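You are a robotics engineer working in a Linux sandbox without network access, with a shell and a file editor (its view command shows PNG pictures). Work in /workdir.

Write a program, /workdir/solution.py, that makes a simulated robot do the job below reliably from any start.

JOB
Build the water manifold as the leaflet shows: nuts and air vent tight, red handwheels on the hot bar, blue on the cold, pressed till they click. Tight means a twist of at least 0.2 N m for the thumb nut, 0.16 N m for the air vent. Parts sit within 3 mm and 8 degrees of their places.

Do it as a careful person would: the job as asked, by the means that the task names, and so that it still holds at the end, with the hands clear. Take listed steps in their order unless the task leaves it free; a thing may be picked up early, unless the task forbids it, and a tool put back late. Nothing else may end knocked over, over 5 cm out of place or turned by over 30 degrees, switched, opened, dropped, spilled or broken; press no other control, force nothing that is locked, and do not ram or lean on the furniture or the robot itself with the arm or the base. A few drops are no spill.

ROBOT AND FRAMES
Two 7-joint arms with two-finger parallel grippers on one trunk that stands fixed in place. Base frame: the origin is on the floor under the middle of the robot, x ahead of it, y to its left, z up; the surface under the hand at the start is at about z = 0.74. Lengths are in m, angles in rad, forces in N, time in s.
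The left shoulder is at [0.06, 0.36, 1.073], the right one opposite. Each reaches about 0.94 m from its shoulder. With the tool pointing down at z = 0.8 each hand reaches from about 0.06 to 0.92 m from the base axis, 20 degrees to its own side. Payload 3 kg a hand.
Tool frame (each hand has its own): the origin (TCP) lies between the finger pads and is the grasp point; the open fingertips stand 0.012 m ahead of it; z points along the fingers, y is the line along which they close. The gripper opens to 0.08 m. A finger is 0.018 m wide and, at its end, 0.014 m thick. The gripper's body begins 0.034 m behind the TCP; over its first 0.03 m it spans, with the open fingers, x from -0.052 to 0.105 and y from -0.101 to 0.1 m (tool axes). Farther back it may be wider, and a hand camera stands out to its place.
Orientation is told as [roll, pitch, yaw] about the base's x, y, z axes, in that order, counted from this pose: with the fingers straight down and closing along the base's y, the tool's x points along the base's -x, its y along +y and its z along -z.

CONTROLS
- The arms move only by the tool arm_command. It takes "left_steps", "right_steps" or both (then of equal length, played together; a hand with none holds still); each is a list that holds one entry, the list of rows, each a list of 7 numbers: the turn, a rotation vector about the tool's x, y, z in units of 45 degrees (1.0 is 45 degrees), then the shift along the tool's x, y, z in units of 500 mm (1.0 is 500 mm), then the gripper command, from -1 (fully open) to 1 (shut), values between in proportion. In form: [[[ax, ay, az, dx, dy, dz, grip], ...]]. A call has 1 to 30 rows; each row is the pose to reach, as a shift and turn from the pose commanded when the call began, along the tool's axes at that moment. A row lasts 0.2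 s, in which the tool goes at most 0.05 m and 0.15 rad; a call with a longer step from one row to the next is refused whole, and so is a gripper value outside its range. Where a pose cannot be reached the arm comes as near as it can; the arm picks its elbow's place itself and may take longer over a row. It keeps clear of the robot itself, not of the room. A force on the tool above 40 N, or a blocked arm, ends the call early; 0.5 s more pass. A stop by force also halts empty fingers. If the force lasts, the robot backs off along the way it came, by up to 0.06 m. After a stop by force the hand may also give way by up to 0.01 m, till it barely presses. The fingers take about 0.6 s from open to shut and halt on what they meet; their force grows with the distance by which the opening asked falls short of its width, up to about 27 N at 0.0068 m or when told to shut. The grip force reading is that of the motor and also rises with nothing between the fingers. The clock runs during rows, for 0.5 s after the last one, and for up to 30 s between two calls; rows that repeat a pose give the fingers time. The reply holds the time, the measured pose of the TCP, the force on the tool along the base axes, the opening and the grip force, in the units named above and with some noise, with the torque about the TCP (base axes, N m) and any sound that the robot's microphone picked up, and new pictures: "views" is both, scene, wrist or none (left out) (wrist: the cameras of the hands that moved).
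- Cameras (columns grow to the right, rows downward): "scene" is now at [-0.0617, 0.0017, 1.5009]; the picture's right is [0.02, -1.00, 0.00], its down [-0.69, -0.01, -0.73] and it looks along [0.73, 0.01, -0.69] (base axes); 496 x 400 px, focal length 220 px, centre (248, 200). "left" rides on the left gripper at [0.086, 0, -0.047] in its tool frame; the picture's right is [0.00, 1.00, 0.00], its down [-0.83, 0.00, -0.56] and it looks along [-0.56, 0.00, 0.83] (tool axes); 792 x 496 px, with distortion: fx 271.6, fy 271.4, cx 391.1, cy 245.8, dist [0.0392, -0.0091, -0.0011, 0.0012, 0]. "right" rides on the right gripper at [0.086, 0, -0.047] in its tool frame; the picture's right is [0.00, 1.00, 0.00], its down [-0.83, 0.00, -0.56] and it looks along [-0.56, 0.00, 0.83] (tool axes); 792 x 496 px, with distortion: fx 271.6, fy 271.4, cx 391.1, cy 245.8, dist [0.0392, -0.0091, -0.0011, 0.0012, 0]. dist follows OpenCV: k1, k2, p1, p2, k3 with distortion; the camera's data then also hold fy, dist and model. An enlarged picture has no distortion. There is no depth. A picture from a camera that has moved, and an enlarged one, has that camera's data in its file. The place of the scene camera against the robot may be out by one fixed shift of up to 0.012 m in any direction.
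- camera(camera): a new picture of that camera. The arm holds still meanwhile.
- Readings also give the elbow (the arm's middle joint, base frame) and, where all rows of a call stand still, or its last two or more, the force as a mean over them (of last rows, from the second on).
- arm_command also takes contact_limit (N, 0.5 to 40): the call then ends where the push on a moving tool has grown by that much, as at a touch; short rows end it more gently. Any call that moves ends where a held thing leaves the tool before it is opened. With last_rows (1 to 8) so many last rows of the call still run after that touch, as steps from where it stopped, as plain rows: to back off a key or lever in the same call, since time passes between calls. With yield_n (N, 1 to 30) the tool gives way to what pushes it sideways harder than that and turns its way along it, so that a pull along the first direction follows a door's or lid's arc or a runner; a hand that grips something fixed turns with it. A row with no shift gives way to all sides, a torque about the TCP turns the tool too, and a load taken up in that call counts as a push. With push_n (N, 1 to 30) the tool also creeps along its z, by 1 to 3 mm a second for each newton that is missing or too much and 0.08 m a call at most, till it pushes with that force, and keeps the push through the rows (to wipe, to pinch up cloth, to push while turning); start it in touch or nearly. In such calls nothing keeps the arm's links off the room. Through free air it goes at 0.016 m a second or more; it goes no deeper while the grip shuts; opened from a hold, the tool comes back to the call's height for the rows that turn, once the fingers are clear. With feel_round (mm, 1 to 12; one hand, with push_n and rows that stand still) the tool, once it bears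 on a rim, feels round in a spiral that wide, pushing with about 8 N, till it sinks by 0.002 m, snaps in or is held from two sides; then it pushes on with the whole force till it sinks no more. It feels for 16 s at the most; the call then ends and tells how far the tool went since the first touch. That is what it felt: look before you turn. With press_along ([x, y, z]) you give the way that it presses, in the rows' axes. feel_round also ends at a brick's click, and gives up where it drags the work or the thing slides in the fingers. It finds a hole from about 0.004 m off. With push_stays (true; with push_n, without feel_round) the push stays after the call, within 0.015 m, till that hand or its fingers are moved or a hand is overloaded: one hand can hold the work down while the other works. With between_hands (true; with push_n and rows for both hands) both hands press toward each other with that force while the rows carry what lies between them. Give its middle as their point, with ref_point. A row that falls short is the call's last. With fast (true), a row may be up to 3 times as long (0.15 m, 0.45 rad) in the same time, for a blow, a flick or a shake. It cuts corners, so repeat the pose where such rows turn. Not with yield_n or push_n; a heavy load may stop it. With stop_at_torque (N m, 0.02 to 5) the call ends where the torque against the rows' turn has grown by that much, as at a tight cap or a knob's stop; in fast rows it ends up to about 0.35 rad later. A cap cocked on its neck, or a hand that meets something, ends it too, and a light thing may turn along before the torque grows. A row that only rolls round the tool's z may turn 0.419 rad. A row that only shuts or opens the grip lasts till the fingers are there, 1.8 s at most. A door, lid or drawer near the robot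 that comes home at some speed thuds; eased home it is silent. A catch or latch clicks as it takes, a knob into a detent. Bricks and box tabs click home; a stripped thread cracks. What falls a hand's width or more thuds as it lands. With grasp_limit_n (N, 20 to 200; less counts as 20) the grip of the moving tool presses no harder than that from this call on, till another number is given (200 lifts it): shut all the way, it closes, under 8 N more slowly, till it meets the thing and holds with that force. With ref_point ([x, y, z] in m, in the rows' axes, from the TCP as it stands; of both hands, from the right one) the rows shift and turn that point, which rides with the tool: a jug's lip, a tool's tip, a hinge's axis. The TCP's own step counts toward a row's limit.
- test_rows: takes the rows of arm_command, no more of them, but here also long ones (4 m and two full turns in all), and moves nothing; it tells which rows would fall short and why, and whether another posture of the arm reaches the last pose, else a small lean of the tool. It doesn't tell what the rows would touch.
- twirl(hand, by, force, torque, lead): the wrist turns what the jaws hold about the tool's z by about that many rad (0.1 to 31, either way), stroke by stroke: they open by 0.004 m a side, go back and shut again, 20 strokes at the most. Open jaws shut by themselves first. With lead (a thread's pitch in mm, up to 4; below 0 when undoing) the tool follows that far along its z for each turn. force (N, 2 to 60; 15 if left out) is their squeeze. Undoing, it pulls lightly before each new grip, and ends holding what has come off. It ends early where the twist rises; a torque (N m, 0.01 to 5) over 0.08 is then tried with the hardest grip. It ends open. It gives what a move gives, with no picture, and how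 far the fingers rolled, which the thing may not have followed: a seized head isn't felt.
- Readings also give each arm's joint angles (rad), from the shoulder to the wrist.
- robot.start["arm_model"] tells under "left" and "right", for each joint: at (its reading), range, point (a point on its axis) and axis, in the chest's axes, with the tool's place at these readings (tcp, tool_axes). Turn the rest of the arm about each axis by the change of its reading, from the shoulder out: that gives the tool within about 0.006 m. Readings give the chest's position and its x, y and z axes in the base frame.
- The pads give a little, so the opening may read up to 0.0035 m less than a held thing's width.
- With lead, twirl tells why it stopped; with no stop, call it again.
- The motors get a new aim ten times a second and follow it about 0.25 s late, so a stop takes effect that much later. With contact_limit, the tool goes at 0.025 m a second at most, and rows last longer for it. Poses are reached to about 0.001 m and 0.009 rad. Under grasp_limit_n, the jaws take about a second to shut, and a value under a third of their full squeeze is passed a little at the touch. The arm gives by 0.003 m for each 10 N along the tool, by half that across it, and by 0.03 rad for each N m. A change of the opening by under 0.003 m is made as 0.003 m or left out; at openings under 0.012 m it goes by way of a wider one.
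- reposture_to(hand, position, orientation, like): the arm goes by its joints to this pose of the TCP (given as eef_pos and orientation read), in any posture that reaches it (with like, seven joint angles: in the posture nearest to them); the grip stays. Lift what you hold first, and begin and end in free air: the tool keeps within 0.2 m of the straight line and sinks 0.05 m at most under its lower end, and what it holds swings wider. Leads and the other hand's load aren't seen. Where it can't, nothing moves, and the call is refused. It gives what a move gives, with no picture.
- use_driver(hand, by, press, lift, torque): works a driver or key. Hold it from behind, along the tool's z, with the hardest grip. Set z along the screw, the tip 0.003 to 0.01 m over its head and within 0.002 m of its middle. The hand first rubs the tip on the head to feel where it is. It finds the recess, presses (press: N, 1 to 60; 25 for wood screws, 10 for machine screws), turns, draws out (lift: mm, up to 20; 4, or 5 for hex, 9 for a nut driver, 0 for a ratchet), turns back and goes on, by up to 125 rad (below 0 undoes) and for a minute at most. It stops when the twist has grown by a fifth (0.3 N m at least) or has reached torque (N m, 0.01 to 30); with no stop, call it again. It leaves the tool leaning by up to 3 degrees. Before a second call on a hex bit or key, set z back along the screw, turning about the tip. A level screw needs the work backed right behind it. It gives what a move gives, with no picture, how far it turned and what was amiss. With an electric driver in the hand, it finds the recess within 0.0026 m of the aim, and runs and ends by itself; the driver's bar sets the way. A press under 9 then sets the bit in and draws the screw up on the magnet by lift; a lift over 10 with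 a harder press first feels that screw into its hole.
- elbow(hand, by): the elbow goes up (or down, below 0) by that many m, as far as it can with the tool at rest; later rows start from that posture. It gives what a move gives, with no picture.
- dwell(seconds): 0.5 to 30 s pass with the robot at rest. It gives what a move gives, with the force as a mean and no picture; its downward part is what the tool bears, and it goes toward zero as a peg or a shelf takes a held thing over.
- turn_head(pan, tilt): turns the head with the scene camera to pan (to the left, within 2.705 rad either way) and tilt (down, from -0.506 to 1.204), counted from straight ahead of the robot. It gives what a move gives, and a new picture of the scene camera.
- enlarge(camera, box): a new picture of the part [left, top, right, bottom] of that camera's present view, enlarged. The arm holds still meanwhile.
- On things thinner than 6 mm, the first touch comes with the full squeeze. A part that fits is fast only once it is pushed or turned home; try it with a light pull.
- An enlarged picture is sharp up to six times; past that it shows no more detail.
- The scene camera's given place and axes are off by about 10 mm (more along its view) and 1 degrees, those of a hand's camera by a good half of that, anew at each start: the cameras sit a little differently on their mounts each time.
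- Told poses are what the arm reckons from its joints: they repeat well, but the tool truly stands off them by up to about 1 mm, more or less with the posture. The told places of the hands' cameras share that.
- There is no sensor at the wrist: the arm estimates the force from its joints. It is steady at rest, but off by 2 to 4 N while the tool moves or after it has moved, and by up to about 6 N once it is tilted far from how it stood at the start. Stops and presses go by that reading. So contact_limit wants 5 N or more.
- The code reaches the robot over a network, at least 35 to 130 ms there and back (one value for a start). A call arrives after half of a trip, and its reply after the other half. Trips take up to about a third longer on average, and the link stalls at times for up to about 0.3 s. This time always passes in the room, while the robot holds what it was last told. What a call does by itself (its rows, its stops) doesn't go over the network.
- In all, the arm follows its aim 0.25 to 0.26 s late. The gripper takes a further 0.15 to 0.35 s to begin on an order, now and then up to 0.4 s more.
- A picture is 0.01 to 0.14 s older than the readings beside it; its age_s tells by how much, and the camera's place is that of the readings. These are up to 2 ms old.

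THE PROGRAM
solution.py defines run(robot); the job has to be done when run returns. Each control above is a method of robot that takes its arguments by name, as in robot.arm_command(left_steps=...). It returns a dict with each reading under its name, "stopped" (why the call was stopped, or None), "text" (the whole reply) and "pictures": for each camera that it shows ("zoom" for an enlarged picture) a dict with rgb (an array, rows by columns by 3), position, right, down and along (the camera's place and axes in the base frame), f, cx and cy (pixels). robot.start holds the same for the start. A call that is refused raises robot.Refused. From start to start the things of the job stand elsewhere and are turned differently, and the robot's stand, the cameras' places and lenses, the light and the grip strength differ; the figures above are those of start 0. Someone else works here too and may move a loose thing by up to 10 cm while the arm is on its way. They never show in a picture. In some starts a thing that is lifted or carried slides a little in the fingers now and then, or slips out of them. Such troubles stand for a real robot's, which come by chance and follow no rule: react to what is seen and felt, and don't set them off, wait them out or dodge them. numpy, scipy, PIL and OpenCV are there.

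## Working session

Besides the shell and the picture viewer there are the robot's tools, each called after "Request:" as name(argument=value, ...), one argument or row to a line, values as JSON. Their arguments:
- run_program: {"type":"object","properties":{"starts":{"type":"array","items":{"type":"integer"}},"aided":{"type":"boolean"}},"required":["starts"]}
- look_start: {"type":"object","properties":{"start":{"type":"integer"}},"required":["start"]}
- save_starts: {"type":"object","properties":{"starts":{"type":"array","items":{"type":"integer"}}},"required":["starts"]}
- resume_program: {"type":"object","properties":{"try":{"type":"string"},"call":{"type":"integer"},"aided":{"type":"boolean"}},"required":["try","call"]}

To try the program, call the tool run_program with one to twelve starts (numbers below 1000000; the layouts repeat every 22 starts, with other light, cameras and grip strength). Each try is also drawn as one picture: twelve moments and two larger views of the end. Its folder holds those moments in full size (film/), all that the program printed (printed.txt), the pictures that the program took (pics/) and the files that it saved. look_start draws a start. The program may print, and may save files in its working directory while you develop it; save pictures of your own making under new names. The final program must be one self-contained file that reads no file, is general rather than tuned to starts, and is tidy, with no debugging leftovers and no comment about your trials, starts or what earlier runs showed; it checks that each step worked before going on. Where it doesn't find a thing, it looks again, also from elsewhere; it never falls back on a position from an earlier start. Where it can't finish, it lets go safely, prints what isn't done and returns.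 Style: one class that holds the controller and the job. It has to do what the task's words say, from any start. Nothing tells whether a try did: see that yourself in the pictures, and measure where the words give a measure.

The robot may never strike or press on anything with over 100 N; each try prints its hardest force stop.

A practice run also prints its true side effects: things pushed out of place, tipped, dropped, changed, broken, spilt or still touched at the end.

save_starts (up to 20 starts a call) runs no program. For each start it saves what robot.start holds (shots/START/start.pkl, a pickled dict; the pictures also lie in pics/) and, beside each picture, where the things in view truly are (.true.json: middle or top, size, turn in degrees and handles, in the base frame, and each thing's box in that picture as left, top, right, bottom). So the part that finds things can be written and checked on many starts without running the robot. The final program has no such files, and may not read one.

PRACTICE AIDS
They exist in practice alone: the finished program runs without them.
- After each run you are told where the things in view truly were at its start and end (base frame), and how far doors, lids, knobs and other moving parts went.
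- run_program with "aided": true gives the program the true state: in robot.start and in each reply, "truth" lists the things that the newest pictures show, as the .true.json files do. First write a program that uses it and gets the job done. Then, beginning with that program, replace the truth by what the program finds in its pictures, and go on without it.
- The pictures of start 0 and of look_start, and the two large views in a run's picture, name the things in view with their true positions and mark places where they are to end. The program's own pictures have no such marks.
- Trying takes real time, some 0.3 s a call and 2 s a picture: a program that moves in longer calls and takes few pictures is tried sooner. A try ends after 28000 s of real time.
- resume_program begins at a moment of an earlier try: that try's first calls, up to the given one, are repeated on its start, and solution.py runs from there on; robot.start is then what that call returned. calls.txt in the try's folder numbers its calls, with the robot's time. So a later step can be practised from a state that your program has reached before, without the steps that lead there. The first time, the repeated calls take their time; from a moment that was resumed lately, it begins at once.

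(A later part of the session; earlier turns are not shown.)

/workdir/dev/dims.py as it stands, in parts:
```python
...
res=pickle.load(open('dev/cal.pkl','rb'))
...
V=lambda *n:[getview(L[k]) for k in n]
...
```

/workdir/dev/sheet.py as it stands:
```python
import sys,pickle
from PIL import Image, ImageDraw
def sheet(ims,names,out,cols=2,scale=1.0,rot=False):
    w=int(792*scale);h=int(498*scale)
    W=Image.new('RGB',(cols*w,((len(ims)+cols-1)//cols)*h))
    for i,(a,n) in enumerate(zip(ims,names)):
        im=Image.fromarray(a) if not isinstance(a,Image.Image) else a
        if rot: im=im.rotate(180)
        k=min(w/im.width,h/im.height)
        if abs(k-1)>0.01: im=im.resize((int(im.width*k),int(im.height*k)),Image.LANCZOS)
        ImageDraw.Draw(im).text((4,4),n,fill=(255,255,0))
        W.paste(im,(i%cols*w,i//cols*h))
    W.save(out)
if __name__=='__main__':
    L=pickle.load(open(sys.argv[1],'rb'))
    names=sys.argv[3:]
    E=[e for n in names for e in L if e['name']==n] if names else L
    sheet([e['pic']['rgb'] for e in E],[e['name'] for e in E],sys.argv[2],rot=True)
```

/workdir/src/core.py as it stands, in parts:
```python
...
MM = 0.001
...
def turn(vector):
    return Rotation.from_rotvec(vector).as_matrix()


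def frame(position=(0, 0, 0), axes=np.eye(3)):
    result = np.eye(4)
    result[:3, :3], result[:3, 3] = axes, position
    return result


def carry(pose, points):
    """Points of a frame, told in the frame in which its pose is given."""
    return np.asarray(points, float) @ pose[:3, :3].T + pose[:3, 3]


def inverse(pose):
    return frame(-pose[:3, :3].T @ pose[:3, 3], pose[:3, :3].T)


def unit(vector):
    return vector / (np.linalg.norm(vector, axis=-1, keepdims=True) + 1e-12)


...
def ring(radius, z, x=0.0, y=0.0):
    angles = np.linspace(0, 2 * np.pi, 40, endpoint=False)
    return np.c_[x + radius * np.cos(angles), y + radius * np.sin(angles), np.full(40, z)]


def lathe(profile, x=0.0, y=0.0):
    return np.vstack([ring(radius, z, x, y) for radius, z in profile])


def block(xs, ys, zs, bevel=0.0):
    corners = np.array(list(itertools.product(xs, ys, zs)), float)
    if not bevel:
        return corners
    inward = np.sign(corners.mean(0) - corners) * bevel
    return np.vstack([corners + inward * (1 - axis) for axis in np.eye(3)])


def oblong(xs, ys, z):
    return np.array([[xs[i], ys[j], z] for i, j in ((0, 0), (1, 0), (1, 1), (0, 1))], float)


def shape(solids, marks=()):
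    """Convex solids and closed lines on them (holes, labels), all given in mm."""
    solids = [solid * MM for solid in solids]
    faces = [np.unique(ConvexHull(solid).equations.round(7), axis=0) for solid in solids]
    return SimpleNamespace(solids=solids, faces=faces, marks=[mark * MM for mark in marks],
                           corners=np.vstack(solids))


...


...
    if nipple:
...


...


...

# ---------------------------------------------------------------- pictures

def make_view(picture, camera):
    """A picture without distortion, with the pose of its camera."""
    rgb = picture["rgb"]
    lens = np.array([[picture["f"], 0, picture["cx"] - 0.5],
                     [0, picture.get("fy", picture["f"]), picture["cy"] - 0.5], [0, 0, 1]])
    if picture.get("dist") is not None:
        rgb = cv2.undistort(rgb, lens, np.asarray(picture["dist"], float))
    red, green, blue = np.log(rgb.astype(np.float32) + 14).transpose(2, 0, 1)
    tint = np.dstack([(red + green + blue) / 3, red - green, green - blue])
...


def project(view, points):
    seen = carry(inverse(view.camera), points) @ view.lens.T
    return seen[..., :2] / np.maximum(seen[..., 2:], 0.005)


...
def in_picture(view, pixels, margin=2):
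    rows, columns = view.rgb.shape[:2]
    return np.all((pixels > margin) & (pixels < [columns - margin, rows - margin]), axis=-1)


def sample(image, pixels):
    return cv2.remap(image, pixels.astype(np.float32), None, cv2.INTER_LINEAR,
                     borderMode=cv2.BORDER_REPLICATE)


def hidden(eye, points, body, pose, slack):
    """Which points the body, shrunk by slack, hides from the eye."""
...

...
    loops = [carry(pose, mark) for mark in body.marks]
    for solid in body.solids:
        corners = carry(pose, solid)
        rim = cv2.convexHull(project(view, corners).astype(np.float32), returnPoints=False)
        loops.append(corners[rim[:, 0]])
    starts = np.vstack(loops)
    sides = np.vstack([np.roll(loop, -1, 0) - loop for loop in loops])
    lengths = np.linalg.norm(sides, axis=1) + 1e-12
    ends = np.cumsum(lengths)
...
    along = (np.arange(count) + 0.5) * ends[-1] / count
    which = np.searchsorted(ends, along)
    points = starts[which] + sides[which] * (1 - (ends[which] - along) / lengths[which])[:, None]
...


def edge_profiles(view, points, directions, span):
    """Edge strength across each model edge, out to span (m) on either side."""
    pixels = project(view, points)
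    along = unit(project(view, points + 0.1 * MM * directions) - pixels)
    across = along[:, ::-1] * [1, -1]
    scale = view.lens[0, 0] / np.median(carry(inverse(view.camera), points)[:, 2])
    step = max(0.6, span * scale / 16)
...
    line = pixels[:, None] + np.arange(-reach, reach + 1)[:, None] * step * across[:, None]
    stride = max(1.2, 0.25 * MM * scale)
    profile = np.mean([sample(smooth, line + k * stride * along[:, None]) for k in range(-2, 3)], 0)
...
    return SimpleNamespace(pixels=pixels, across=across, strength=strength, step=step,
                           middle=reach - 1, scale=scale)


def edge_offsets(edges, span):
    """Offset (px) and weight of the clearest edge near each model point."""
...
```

View /workdir/v/a.png

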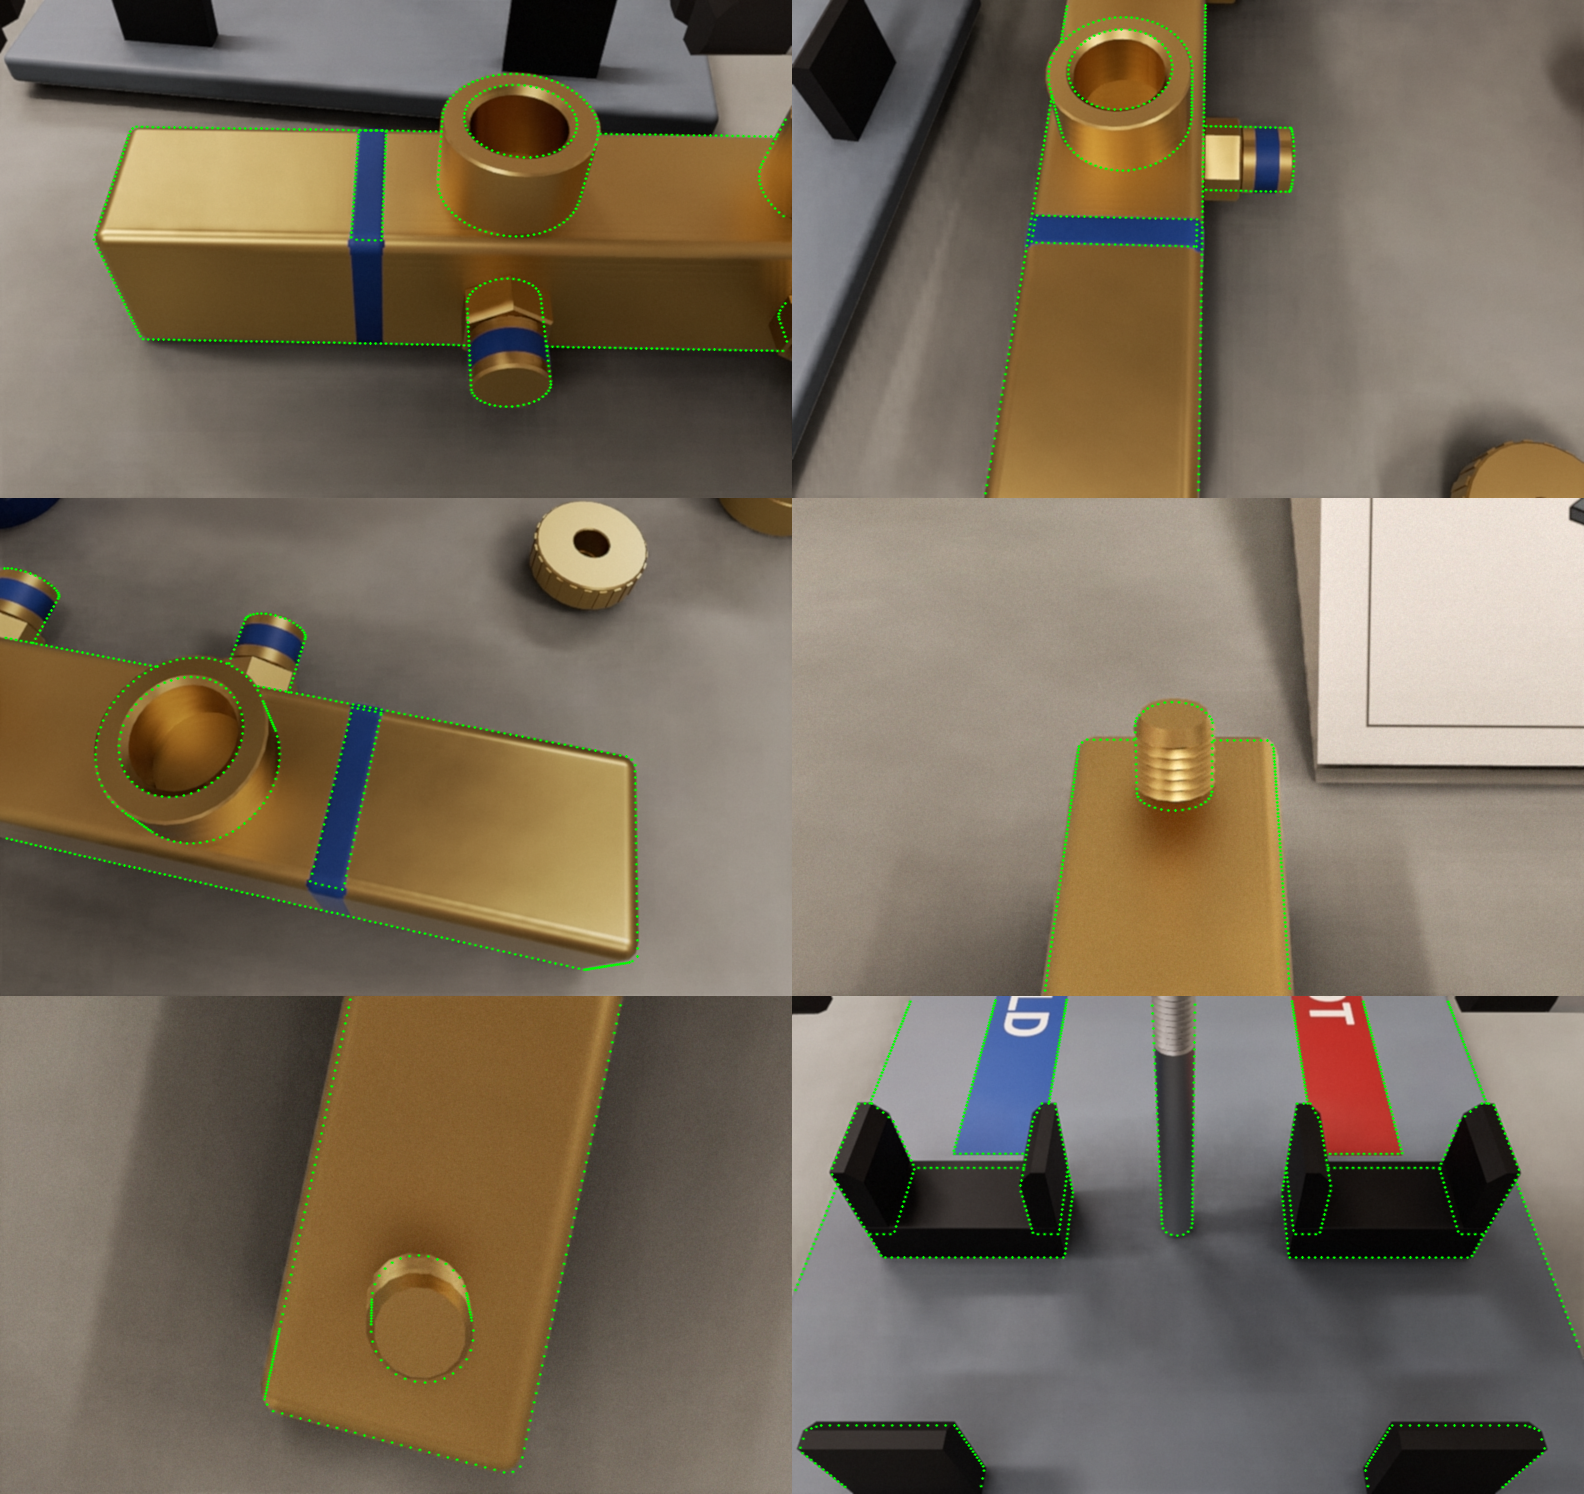

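```bash
cd /workdir
python3 - <<'E'
s=open('src/core.py').read()
s=s[:s.index('def outline(')]
s=s.replace('''# ---------------------------------------------------------------- pictures
''','''def board_shape():
    solids = [block((-153.5, 186.5), (-92, 92), (3, 12), 1)]
    for y in (-50, 50):
        for x in (-105, 105):
            xs = (x - 10.9, x + 10.9)
            solids.append(block(xs, (y - 22.4, y + 22.4), (12, 22)))
            solids += [np.vstack([block(xs, (y + way * 16.4, y + way * 22.4), (22, 37)),
                                  oblong(xs, (y + way * 19.4, y + way * 22.4), 41.8)]) for way in (-1, 1)]
        for x, way in ((-136.1, -1), (169.1, 1)):
            ys = (y - 11.8, y + 11.8)
            solids.append(np.vstack([block((x, x + way * 6.1), ys, (12, 34)),
                                     oblong((x + way * 3, x + way * 6.1), ys, 37.8)]))
    solids += [lathe([(3.9, 12), (3.9, 82), (3, 83)], x) for x in (-105, 105)]
    return shape(solids, [oblong((-80, 80), (38 * way, 62 * way), 12.05) for way in (1, -1)])


def bar_shape(nipple):
    solids = [block((-134.9, 167.9), (-15.9, 15.9), (0, 31.8), 1.2)]
    marks = [oblong((x - 2.7, x + 2.7), (-15, 15), 31.9) for x in (-86, 86)]
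    for x in (-60, 0, 60):
        solids.append(lathe([(13.3, 31.8), (13.3, 45.4), (12.8, 45.9)], x))
        solids.append(lathe([(7, -34.9), (7, -15.9)], x, 16)[:, [0, 2, 1]])
        marks.append(ring(9.6, 45.9, x))
    if nipple:
        solids.append(lathe([(5.8, 31.8), (5.8, 43), (4.8, 44)], 150))
    return shape(solids, marks)


def hand_shape(opening):
    """Fingers, body, cable box and camera in the tool frame."""
    solids = [np.vstack([oblong((-22, 22), (-101, 101), -34), block((-32, 32), (-101, 101), (-100, -64))]),
              block((-52, -30), (-22, 22), (-78, -34)), block((66, 105), (-22, 22), (-72, -34))]
    for way in (-1, 1):
        def across(inner, outer):
            return way * (opening / MM / 2 + np.array([inner, outer]))
        solids.append(np.vstack([block((-9, 9), across(0, 14), (-6, 9)), oblong((-6.5, 6.5), across(0, 14), 11.5)]))
        solids.append(np.vstack([oblong((-9, 9), across(6, 14), -6), oblong((-11, 11), across(10, 34), -34)]))
    return shape(solids)


BOARD = board_shape()
WHEEL = shape([lathe([(16, 0), (16.45, 0.5), (16.45, 14.8), (14, 17)])])
SHAPES = {
    "board": BOARD,
    "hot bar": bar_shape(True),
    "cold bar": bar_shape(False),
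    "clamp": shape([block((-72.4, 72.4), (-12, 12), (8, 18))]
                   + [block((66.6 * way, 73.1 * way), (-12, 12), (0, 8)) for way in (-1, 1)], [ring(4.7, 18)]),
    "nut": shape([lathe([(12.9, 3.6), (13.5, 4.2), (13.5, 13.3), (12.9, 13.9)]), lathe([(8.5, 0), (8.5, 3.6)])],
                 [ring(4.4, 13.9)]),
    "vent": shape([lathe([(13.45, 0), (13.95, 0.5), (13.95, 36.9), (10.9, 40)]),
                   lathe([(4.9, 40), (4.9, 47), (3.9, 48)])]),
    "insert": shape([lathe([(10.8, 13), (11.3, 13.5), (11.3, 25.3), (10.6, 26)]),
                     lathe([(4, 26), (4, 40.8), (3, 41.8)]), lathe([(6.8, 0), (7.8, 1), (7.8, 13)])]),
    "holder": shape([block((-75, 75), (-50, 50), (0, 15))]),
    "red wheel": WHEEL,
    "blue wheel": WHEEL,
}


# ---------------------------------------------------------------- pictures
''')
s=s.replace("lens=lens, camera=camera, eye=camera[:3, 3])","lens=lens, camera=camera, eye=camera[:3, 3],\n                           blockers=[])")
s+='''def outline(view, body, pose, blockers=()):
    """Points on those edges of a body that the view shows, and the edges' directions."""
    loops = [carry(pose, mark) for mark in body.marks]
    for solid in body.solids:
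        corners = carry(pose, solid)
        rim = cv2.convexHull(project(view, corners).astype(np.float32), returnPoints=False)
        loops.append(corners[rim[:, 0]])
    starts = np.vstack(loops)
    sides = np.vstack([np.roll(loop, -1, 0) - loop for loop in loops])
    lengths = np.linalg.norm(sides, axis=1) + 1e-12
    ends = np.cumsum(lengths)
    count = int(np.clip(ends[-1] / (0.7 * MM), 200, 3000))
    along = (np.arange(count) + 0.5) * ends[-1] / count
    which = np.searchsorted(ends, along)
    points = starts[which] + sides[which] * (1 - (ends[which] - along) / lengths[which])[:, None]
    shown = np.flatnonzero(in_picture(view, project(view, points), 4))
    shown = shown[::len(shown) // 1200 + 1]
    for other, place, margin in [(body, pose, -0.12 * MM), *view.blockers, *blockers]:
        shown = shown[~hidden(view.eye, points[shown], other, place, -margin)]
    return points[shown], unit(sides[which[shown]])


def edge_profiles(view, points, directions, span):
    """Edge strength across each model edge, out to span (m) on either side."""
    pixels = project(view, points)
    along = unit(project(view, points + 0.1 * MM * directions) - pixels)
    across = along[:, ::-1] * [1, -1]
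    scale = view.lens[0, 0] / np.median(carry(inverse(view.camera), points)[:, 2])
    step = max(0.6, span * scale / 16)
    reach = max(8, int(np.ceil(span * scale / step))) + 2
    smooth = cv2.GaussianBlur(view.tint, (0, 0), max(0.9, 0.8 * step))
    line = pixels[:, None] + np.arange(-reach, reach + 1)[:, None] * step * across[:, None]
    stride = max(1.2, 0.25 * MM * scale)
    profile = np.mean([sample(smooth, line + k * stride * along[:, None]) for k in range(-2, 3)], 0)
    strength = np.linalg.norm(profile[:, 2:] - profile[:, :-2], axis=2) / min(step, 1.2)
    return SimpleNamespace(pixels=pixels, across=across, strength=strength, step=step,
                           middle=reach - 1, scale=scale)


def edge_offsets(edges, span):
    """Offset (px) and weight of the clearest edge near each model point."""
    strength, rows = edges.strength, np.arange(len(edges.strength))
    offsets = (np.arange(strength.shape[1]) - edges.middle) * edges.step
    width = 0.6 * max(span * edges.scale, 2.5)
    crest = (strength[:, 1:-1] >= strength[:, :-2]) & (strength[:, 1:-1] > strength[:, 2:])
    merit = crest * strength[:, 1:-1] * np.exp(-0.5 * (offsets[1:-1] / width) ** 2)
    best = merit.argmax(1) + 1
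    before, peak, after = (strength[rows, best + k] for k in (-1, 0, 1))
    between = np.clip(0.5 * (after - before) / np.maximum(2 * peak - before - after, 1e-6), -1, 1)
    contrast = (peak - np.quantile(strength, 0.25, axis=1)) * (merit.max(1) > 0)
    return offsets[best] + between * edges.step, np.clip((contrast - 0.012) / 0.04, 0, 1)


def fit(views, body, pose, slack, blockers=(), pivot=None):
    """Lays a body's edges onto the pictures' edges.

    slack tells how far the pose may be off, as shifts along and turns about the pivot's axes.
    Gives the pose and the least share of its edges that a picture bears out."""
    pivot = frame(pose[:3, 3]) if pivot is None else pivot
    slack, held = np.array(slack, float), inverse(pivot) @ pose

    def posed(amounts):
        return pivot @ frame(amounts[:3] * slack[:3], turn(amounts[3:] * slack[3:])) @ held

    def measure(amounts, span=None):
        found, place = [], posed(amounts)
        nudged = [posed(amounts + 0.01 * way) @ inverse(place) for way in np.eye(6)]
        for view in views:
            points, directions = outline(view, body, place, blockers)
            if len(points) < 25:
                continue
            edges = edge_profiles(view, points, directions, span or MM)
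            moved = np.array([project(view, carry(nudge, points)) for nudge in nudged]) - edges.pixels
            edges.slopes = 100 * (moved * edges.across).sum(2).T
            found.append(edges)
        return found

    amounts = np.zeros(6)
    first = measure(amounts)
    if not first:
        return pose, 0.0
    doubt = max(np.sqrt((edges.slopes ** 2).sum(1).mean()) / edges.scale for edges in first)
    trials = np.random.default_rng(0).uniform(-2, 2, (2500, 6))
    spread = 1.0
    while doubt * spread > 0.5 * MM:
        merit = -0.004 * ((amounts + spread * trials) ** 2).sum(1)
        for edges in measure(amounts, 2.5 * doubt * spread):
            few = np.arange(0, len(edges.pixels), len(edges.pixels) // 250 + 1)
            places = np.rint(spread * trials @ edges.slopes[few].T / edges.step).astype(int) + edges.middle
            clear = np.pad(edges.strength[few], ((0, 0), (1, 1)))
            clear = clear / (clear + 0.1)
            merit += clear[np.arange(len(few)), np.clip(places + 1, 0, clear.shape[1] - 1)].mean(1)
        amounts = amounts + spread * trials[merit.argmax()]
        spread /= 3
    for span in (1.0 * MM, 0.7 * MM, 0.5 * MM, 0.4 * MM):
        matrix, vector, shares = np.eye(6), -amounts, []
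        for edges in measure(amounts, span):
            offsets, weights = edge_offsets(edges, span)
            near = max(0.3 * MM * edges.scale, 1.2)
            shares.append(np.mean(weights * (np.abs(offsets) < near)))
            weights = weights / (1 + (offsets / near) ** 2) ** 2 * 40 / len(offsets) / (0.4 * near) ** 2
            matrix = matrix + edges.slopes.T * weights @ edges.slopes
            vector = vector + edges.slopes.T @ (weights * offsets)
        amounts = amounts + np.linalg.solve(matrix, vector)
    return posed(amounts), min(shares, default=0.0)
'''
open('src/core.py','w').write(s)
E
cat > dev/t_fit.py <<'E'
import sys,time; sys.path.insert(0,'dev')
from dims import *
rng=np.random.default_rng(1)
R1=turn(Z*np.radians(-1)); B=res[18,'right'][6:10];RB=turn(Z*B[3])
for name,kind,pose,ns in [('nut','nut',frame([.6555,-.2553,.74]),(0,1)),('vent','vent',frame([.6022,-.291,.74]),(0,1)),('wheel','red wheel',frame([.753,-.319,.74]),(0,1)),('ins','insert',frame([.7885,.461,.741]),(0,2)),('clamp','clamp',frame([.6256,.4453,.739],turn(Z*np.radians(108))),(1,2)),('colda','cold bar',frame(np.array([.8034,-.195,.74])+R1@[-.0165,.0105,0],R1),(0,2)),('cradle','board',frame(B[:3]+RB@[-.015,0,-.012],RB),(0,1))]:
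    for sel in ([ns[0]],[ns[1]],ns):
        vs=V(*[f'{name}{i}' for i in sel]); out=[];t=time.time()
        for k in range(6):
            p=pose.copy(); p[:2,3]+=rng.uniform(-.005,.005,2)
            q,s=fit(vs,SHAPES[kind],p,[.003,.003,.0007,0,0,0.01*(kind in('clamp','cold bar','board'))])
            out.append([*(q[:3,3]-pose[:3,3])*1e3,s])
        out=np.array(out); print(name,sel,np.round(out.mean(0),2),np.round(out.std(0),2),'%.2fs'%((time.time()-t)/6))
E
OMP_NUM_THREADS=1 python3 dev/t_fit.py
```

```text
nut [0] [-0.09 -0.14 -0.03  0.93] [0.01 0.   0.01 0.  ] 0.03s
nut [1] [ 0.16  0.1  -0.42  0.93] [0.01 0.01 0.02 0.02] 0.03s
nut (0, 1) [ 0.14 -0.02 -0.33  0.92] [0.01 0.03 0.02 0.01] 0.06s
vent [0] [-0.02  0.53 -0.16  0.92] [0. 0. 0. 0.] 0.03s
vent [1] [ 0.13 -0.11 -0.03  0.99] [0. 0. 0. 0.] 0.03s
vent (0, 1) [ 0.07  0.1  -0.44  0.49] [0.01 0.07 0.08 0.1 ] 0.07s
wheel [0] [-0.03  0.02 -0.03  1.  ] [0. 0. 0. 0.] 0.03s
wheel [1] [ 0.36  0.06 -0.45  0.98] [0. 0. 0. 0.] 0.03s
wheel (0, 1) [ 0.33  0.06 -0.49  0.98] [0. 0. 0. 0.] 0.05s
ins [0] [ 0.8   0.12 -0.62  0.84] [0.02 0.   0.02 0.  ] 0.03s
ins [2] [-0.05 -0.09  0.82  1.  ] [0.01 0.02 0.43 0.  ] 0.03s
ins (0, 2) [-0.03  0.03  0.27  0.83] [0.   0.   0.01 0.  ] 0.06s
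clamp [1] [ 0.37 -0.03 -0.18  0.87] [0.01 0.02 0.01 0.  ] 0.04s
clamp [2] [-0.28 -0.25 -0.28  0.91] [0. 0. 0. 0.] 0.04s
clamp (1, 2) [-0.02  0.1   0.24  0.32] [0.1  0.36 0.52 0.13] 0.07s
colda [0] [-0.04  0.47 -0.9   0.73] [0.02 0.06 0.07 0.01] 0.05s
colda [2] [ 0.3  -0.15 -1.05  0.82] [0.02 0.02 0.09 0.03] 0.05s
colda (0, 2) [ 0.13 -0.01 -0.36  0.6 ] [0.04 0.11 0.11 0.03] 0.10s
cradle [0] [ 0.22  0.36 -0.4   0.73] [0.01 0.05 0.02 0.01] 0.05s
cradle [1] [ 0.34  0.13 -0.64  0.76] [0.01 0.   0.02 0.02] 0.07s
cradle (0, 1) [ 0.16  0.22 -0.44  0.7 ] [0.01 0.01 0.02 0.01] 0.11s
```

```bash
cd /workdir && ls && cat src/core.py
```

```text
dev
ls_starts.py
pics
runs
shots
solution.py
src
start0
v
import itertools
from types import SimpleNamespace

import cv2
import numpy as np
from scipy.optimize import least_squares
from scipy.spatial import ConvexHull
from scipy.spatial.transform import Rotation

MM = 0.001
X, Y, Z = np.eye(3)


# ---------------------------------------------------------------- frames

def turn(vector):
    return Rotation.from_rotvec(vector).as_matrix()


def frame(position=(0, 0, 0), axes=np.eye(3)):
    result = np.eye(4)
    result[:3, :3], result[:3, 3] = axes, position
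    return result


def carry(pose, points):
    """Points of a frame, told in the frame in which its pose is given."""
    return np.asarray(points, float) @ pose[:3, :3].T + pose[:3, 3]


def inverse(pose):
    return frame(-pose[:3, :3].T @ pose[:3, 3], pose[:3, :3].T)


def unit(vector):
    return vector / (np.linalg.norm(vector, axis=-1, keepdims=True) + 1e-12)


# ---------------------------------------------------------------- shapes

def ring(radius, z, x=0.0, y=0.0):
    angles = np.linspace(0, 2 * np.pi, 40, endpoint=False)
    return np.c_[x + radius * np.cos(angles), y + radius * np.sin(angles), np.full(40, z)]


def lathe(profile, x=0.0, y=0.0):
    return np.vstack([ring(radius, z, x, y) for radius, z in profile])


def block(xs, ys, zs, bevel=0.0):
    corners = np.array(list(itertools.product(xs, ys, zs)), float)
    if not bevel:
        return corners
    inward = np.sign(corners.mean(0) - corners) * bevel
    return np.vstack([corners + inward * (1 - axis) for axis in np.eye(3)])


def oblong(xs, ys, z):
    return np.array([[xs[i], ys[j], z] for i, j in ((0, 0), (1, 0), (1, 1), (0, 1))], float)


def shape(solids, marks=()):
    """Convex solids and closed lines on them (holes, labels), all given in mm."""
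    solids = [solid * MM for solid in solids]
    faces = [np.unique(ConvexHull(solid).equations.round(7), axis=0) for solid in solids]
    return SimpleNamespace(solids=solids, faces=faces, marks=[mark * MM for mark in marks],
                           corners=np.vstack(solids))


def board_shape():
    solids = [block((-153.5, 186.5), (-92, 92), (3, 12), 1)]
    for y in (-50, 50):
        for x in (-105, 105):
            xs = (x - 10.9, x + 10.9)
            solids.append(block(xs, (y - 22.4, y + 22.4), (12, 22)))
            solids += [np.vstack([block(xs, (y + way * 16.4, y + way * 22.4), (22, 37)),
                                  oblong(xs, (y + way * 19.4, y + way * 22.4), 41.8)]) for way in (-1, 1)]
        for x, way in ((-136.1, -1), (169.1, 1)):
            ys = (y - 11.8, y + 11.8)
            solids.append(np.vstack([block((x, x + way * 6.1), ys, (12, 34)),
                                     oblong((x + way * 3, x + way * 6.1), ys, 37.8)]))
    solids += [lathe([(3.9, 12), (3.9, 82), (3, 83)], x) for x in (-105, 105)]
    return shape(solids, [oblong((-80, 80), (38 * way, 62 * way), 12.05) for way in (1, -1)])


def bar_shape(nipple):
    solids = [block((-134.9, 167.9), (-15.9, 15.9), (0, 31.8), 1.2)]
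    marks = [oblong((x - 2.7, x + 2.7), (-15, 15), 31.9) for x in (-86, 86)]
    for x in (-60, 0, 60):
        solids.append(lathe([(13.3, 31.8), (13.3, 45.4), (12.8, 45.9)], x))
        solids.append(lathe([(7, -34.9), (7, -15.9)], x, 16)[:, [0, 2, 1]])
        marks.append(ring(9.6, 45.9, x))
    if nipple:
        solids.append(lathe([(5.8, 31.8), (5.8, 43), (4.8, 44)], 150))
    return shape(solids, marks)


def hand_shape(opening):
    """Fingers, body, cable box and camera in the tool frame."""
    solids = [np.vstack([oblong((-22, 22), (-101, 101), -34), block((-32, 32), (-101, 101), (-100, -64))]),
              block((-52, -30), (-22, 22), (-78, -34)), block((66, 105), (-22, 22), (-72, -34))]
    for way in (-1, 1):
        def across(inner, outer):
            return way * (opening / MM / 2 + np.array([inner, outer]))
        solids.append(np.vstack([block((-9, 9), across(0, 14), (-6, 9)), oblong((-6.5, 6.5), across(0, 14), 11.5)]))
        solids.append(np.vstack([oblong((-9, 9), across(6, 14), -6), oblong((-11, 11), across(10, 34), -34)]))
    return shape(solids)


BOARD = board_shape()
WHEEL = shape([lathe([(16, 0), (16.45, 0.5), (16.45, 14.8), (14, 17)])])
SHAPES = {
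    "board": BOARD,
    "hot bar": bar_shape(True),
    "cold bar": bar_shape(False),
    "clamp": shape([block((-72.4, 72.4), (-12, 12), (8, 18))]
                   + [block((66.6 * way, 73.1 * way), (-12, 12), (0, 8)) for way in (-1, 1)], [ring(4.7, 18)]),
    "nut": shape([lathe([(12.9, 3.6), (13.5, 4.2), (13.5, 13.3), (12.9, 13.9)]), lathe([(8.5, 0), (8.5, 3.6)])],
                 [ring(4.4, 13.9)]),
    "vent": shape([lathe([(13.45, 0), (13.95, 0.5), (13.95, 36.9), (10.9, 40)]),
                   lathe([(4.9, 40), (4.9, 47), (3.9, 48)])]),
    "insert": shape([lathe([(10.8, 13), (11.3, 13.5), (11.3, 25.3), (10.6, 26)]),
                     lathe([(4, 26), (4, 40.8), (3, 41.8)]), lathe([(6.8, 0), (7.8, 1), (7.8, 13)])]),
    "holder": shape([block((-75, 75), (-50, 50), (0, 15))]),
    "red wheel": WHEEL,
    "blue wheel": WHEEL,
}


# ---------------------------------------------------------------- pictures

def make_view(picture, camera):
    """A picture without distortion, with the pose of its camera."""
    rgb = picture["rgb"]
    lens = np.array([[picture["f"], 0, picture["cx"] - 0.5],
                     [0, picture.get("fy", picture["f"]), picture["cy"] - 0.5], [0, 0, 1]])
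    if picture.get("dist") is not None:
        rgb = cv2.undistort(rgb, lens, np.asarray(picture["dist"], float))
    red, green, blue = np.log(rgb.astype(np.float32) + 14).transpose(2, 0, 1)
    tint = np.dstack([(red + green + blue) / 3, red - green, green - blue])
    return SimpleNamespace(rgb=rgb, tint=tint, lens=lens, camera=camera, eye=camera[:3, 3],
                           blockers=[])


def project(view, points):
    seen = carry(inverse(view.camera), points) @ view.lens.T
    return seen[..., :2] / np.maximum(seen[..., 2:], 0.005)


def sight(view, pixels, height):
    """Where the rays through these pixels pass the given height."""
    pixels = np.asarray(pixels, float)
    rays = np.concatenate([pixels, np.ones_like(pixels[..., :1])], -1)
    rays = rays @ np.linalg.inv(view.lens).T @ view.camera[:3, :3].T
    return view.eye + rays * (height - view.eye[2]) / rays[..., 2:]


def in_picture(view, pixels, margin=2):
    rows, columns = view.rgb.shape[:2]
    return np.all((pixels > margin) & (pixels < [columns - margin, rows - margin]), axis=-1)


def sample(image, pixels):
    return cv2.remap(image, pixels.astype(np.float32), None, cv2.INTER_LINEAR,
                     borderMode=cv2.BORDER_REPLICATE)


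def hidden(eye, points, body, pose, slack):
    """Which points the body, shrunk by slack, hides from the eye."""
    eye, points = carry(inverse(pose), eye), carry(inverse(pose), points)
    result = np.zeros(len(points), bool)
    for faces in body.faces:
        start = faces[:, :3] @ eye + faces[:, 3] + slack
        change = (points - eye) @ faces[:, :3].T
        cross = -start / np.where(np.abs(change) < 1e-12, 1e-12, change)
        enter = np.where(change < 0, cross, 0).max(1)
        leave = np.where(change >= 0, cross, 1).min(1)
        result |= np.maximum(enter, 0) < np.minimum(leave, 1)
    return result


def outline(view, body, pose, blockers=()):
    """Points on those edges of a body that the view shows, and the edges' directions."""
    loops = [carry(pose, mark) for mark in body.marks]
    for solid in body.solids:
        corners = carry(pose, solid)
        rim = cv2.convexHull(project(view, corners).astype(np.float32), returnPoints=False)
        loops.append(corners[rim[:, 0]])
    starts = np.vstack(loops)
    sides = np.vstack([np.roll(loop, -1, 0) - loop for loop in loops])
    lengths = np.linalg.norm(sides, axis=1) + 1e-12
    ends = np.cumsum(lengths)
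    count = int(np.clip(ends[-1] / (0.7 * MM), 200, 3000))
    along = (np.arange(count) + 0.5) * ends[-1] / count
    which = np.searchsorted(ends, along)
    points = starts[which] + sides[which] * (1 - (ends[which] - along) / lengths[which])[:, None]
    shown = np.flatnonzero(in_picture(view, project(view, points), 4))
    shown = shown[::len(shown) // 1200 + 1]
    for other, place, margin in [(body, pose, -0.12 * MM), *view.blockers, *blockers]:
        shown = shown[~hidden(view.eye, points[shown], other, place, -margin)]
    return points[shown], unit(sides[which[shown]])


def edge_profiles(view, points, directions, span):
    """Edge strength across each model edge, out to span (m) on either side."""
    pixels = project(view, points)
    along = unit(project(view, points + 0.1 * MM * directions) - pixels)
    across = along[:, ::-1] * [1, -1]
    scale = view.lens[0, 0] / np.median(carry(inverse(view.camera), points)[:, 2])
    step = max(0.6, span * scale / 16)
    reach = max(8, int(np.ceil(span * scale / step))) + 2
    smooth = cv2.GaussianBlur(view.tint, (0, 0), max(0.9, 0.8 * step))
    line = pixels[:, None] + np.arange(-reach, reach + 1)[:, None] * step * across[:, None]
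    stride = max(1.2, 0.25 * MM * scale)
    profile = np.mean([sample(smooth, line + k * stride * along[:, None]) for k in range(-2, 3)], 0)
    strength = np.linalg.norm(profile[:, 2:] - profile[:, :-2], axis=2) / min(step, 1.2)
    return SimpleNamespace(pixels=pixels, across=across, strength=strength, step=step,
                           middle=reach - 1, scale=scale)


def edge_offsets(edges, span):
    """Offset (px) and weight of the clearest edge near each model point."""
    strength, rows = edges.strength, np.arange(len(edges.strength))
    offsets = (np.arange(strength.shape[1]) - edges.middle) * edges.step
    width = 0.6 * max(span * edges.scale, 2.5)
    crest = (strength[:, 1:-1] >= strength[:, :-2]) & (strength[:, 1:-1] > strength[:, 2:])
    merit = crest * strength[:, 1:-1] * np.exp(-0.5 * (offsets[1:-1] / width) ** 2)
    best = merit.argmax(1) + 1
    before, peak, after = (strength[rows, best + k] for k in (-1, 0, 1))
    between = np.clip(0.5 * (after - before) / np.maximum(2 * peak - before - after, 1e-6), -1, 1)
    contrast = (peak - np.quantile(strength, 0.25, axis=1)) * (merit.max(1) > 0)
    return offsets[best] + between * edges.step, np.clip((contrast - 0.012) / 0.04, 0, 1)


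def fit(views, body, pose, slack, blockers=(), pivot=None):
    """Lays a body's edges onto the pictures' edges.

    slack tells how far the pose may be off, as shifts along and turns about the pivot's axes.
    Gives the pose and the least share of its edges that a picture bears out."""
    pivot = frame(pose[:3, 3]) if pivot is None else pivot
    slack, held = np.array(slack, float), inverse(pivot) @ pose

    def posed(amounts):
        return pivot @ frame(amounts[:3] * slack[:3], turn(amounts[3:] * slack[3:])) @ held

    def measure(amounts, span=None):
        found, place = [], posed(amounts)
        nudged = [posed(amounts + 0.01 * way) @ inverse(place) for way in np.eye(6)]
        for view in views:
            points, directions = outline(view, body, place, blockers)
            if len(points) < 25:
                continue
            edges = edge_profiles(view, points, directions, span or MM)
            moved = np.array([project(view, carry(nudge, points)) for nudge in nudged]) - edges.pixels
            edges.slopes = 100 * (moved * edges.across).sum(2).T
            found.append(edges)
        return found

    amounts = np.zeros(6)
    first = measure(amounts)
    if not first:
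        return pose, 0.0
    doubt = max(np.sqrt((edges.slopes ** 2).sum(1).mean()) / edges.scale for edges in first)
    trials = np.random.default_rng(0).uniform(-2, 2, (2500, 6))
    spread = 1.0
    while doubt * spread > 0.5 * MM:
        merit = -0.004 * ((amounts + spread * trials) ** 2).sum(1)
        for edges in measure(amounts, 2.5 * doubt * spread):
            few = np.arange(0, len(edges.pixels), len(edges.pixels) // 250 + 1)
            places = np.rint(spread * trials @ edges.slopes[few].T / edges.step).astype(int) + edges.middle
            clear = np.pad(edges.strength[few], ((0, 0), (1, 1)))
            clear = clear / (clear + 0.1)
            merit += clear[np.arange(len(few)), np.clip(places + 1, 0, clear.shape[1] - 1)].mean(1)
        amounts = amounts + spread * trials[merit.argmax()]
        spread /= 3
    for span in (1.0 * MM, 0.7 * MM, 0.5 * MM, 0.4 * MM):
        matrix, vector, shares = np.eye(6), -amounts, []
        for edges in measure(amounts, span):
            offsets, weights = edge_offsets(edges, span)
            near = max(0.3 * MM * edges.scale, 1.2)
            shares.append(np.mean(weights * (np.abs(offsets) < near)))
            weights = weights / (1 + (offsets / near) ** 2) ** 2 * 40 / len(offsets) / (0.4 * near) ** 2
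            matrix = matrix + edges.slopes.T * weights @ edges.slopes
            vector = vector + edges.slopes.T @ (weights * offsets)
        amounts = amounts + np.linalg.solve(matrix, vector)
    return posed(amounts), min(shares, default=0.0)
```

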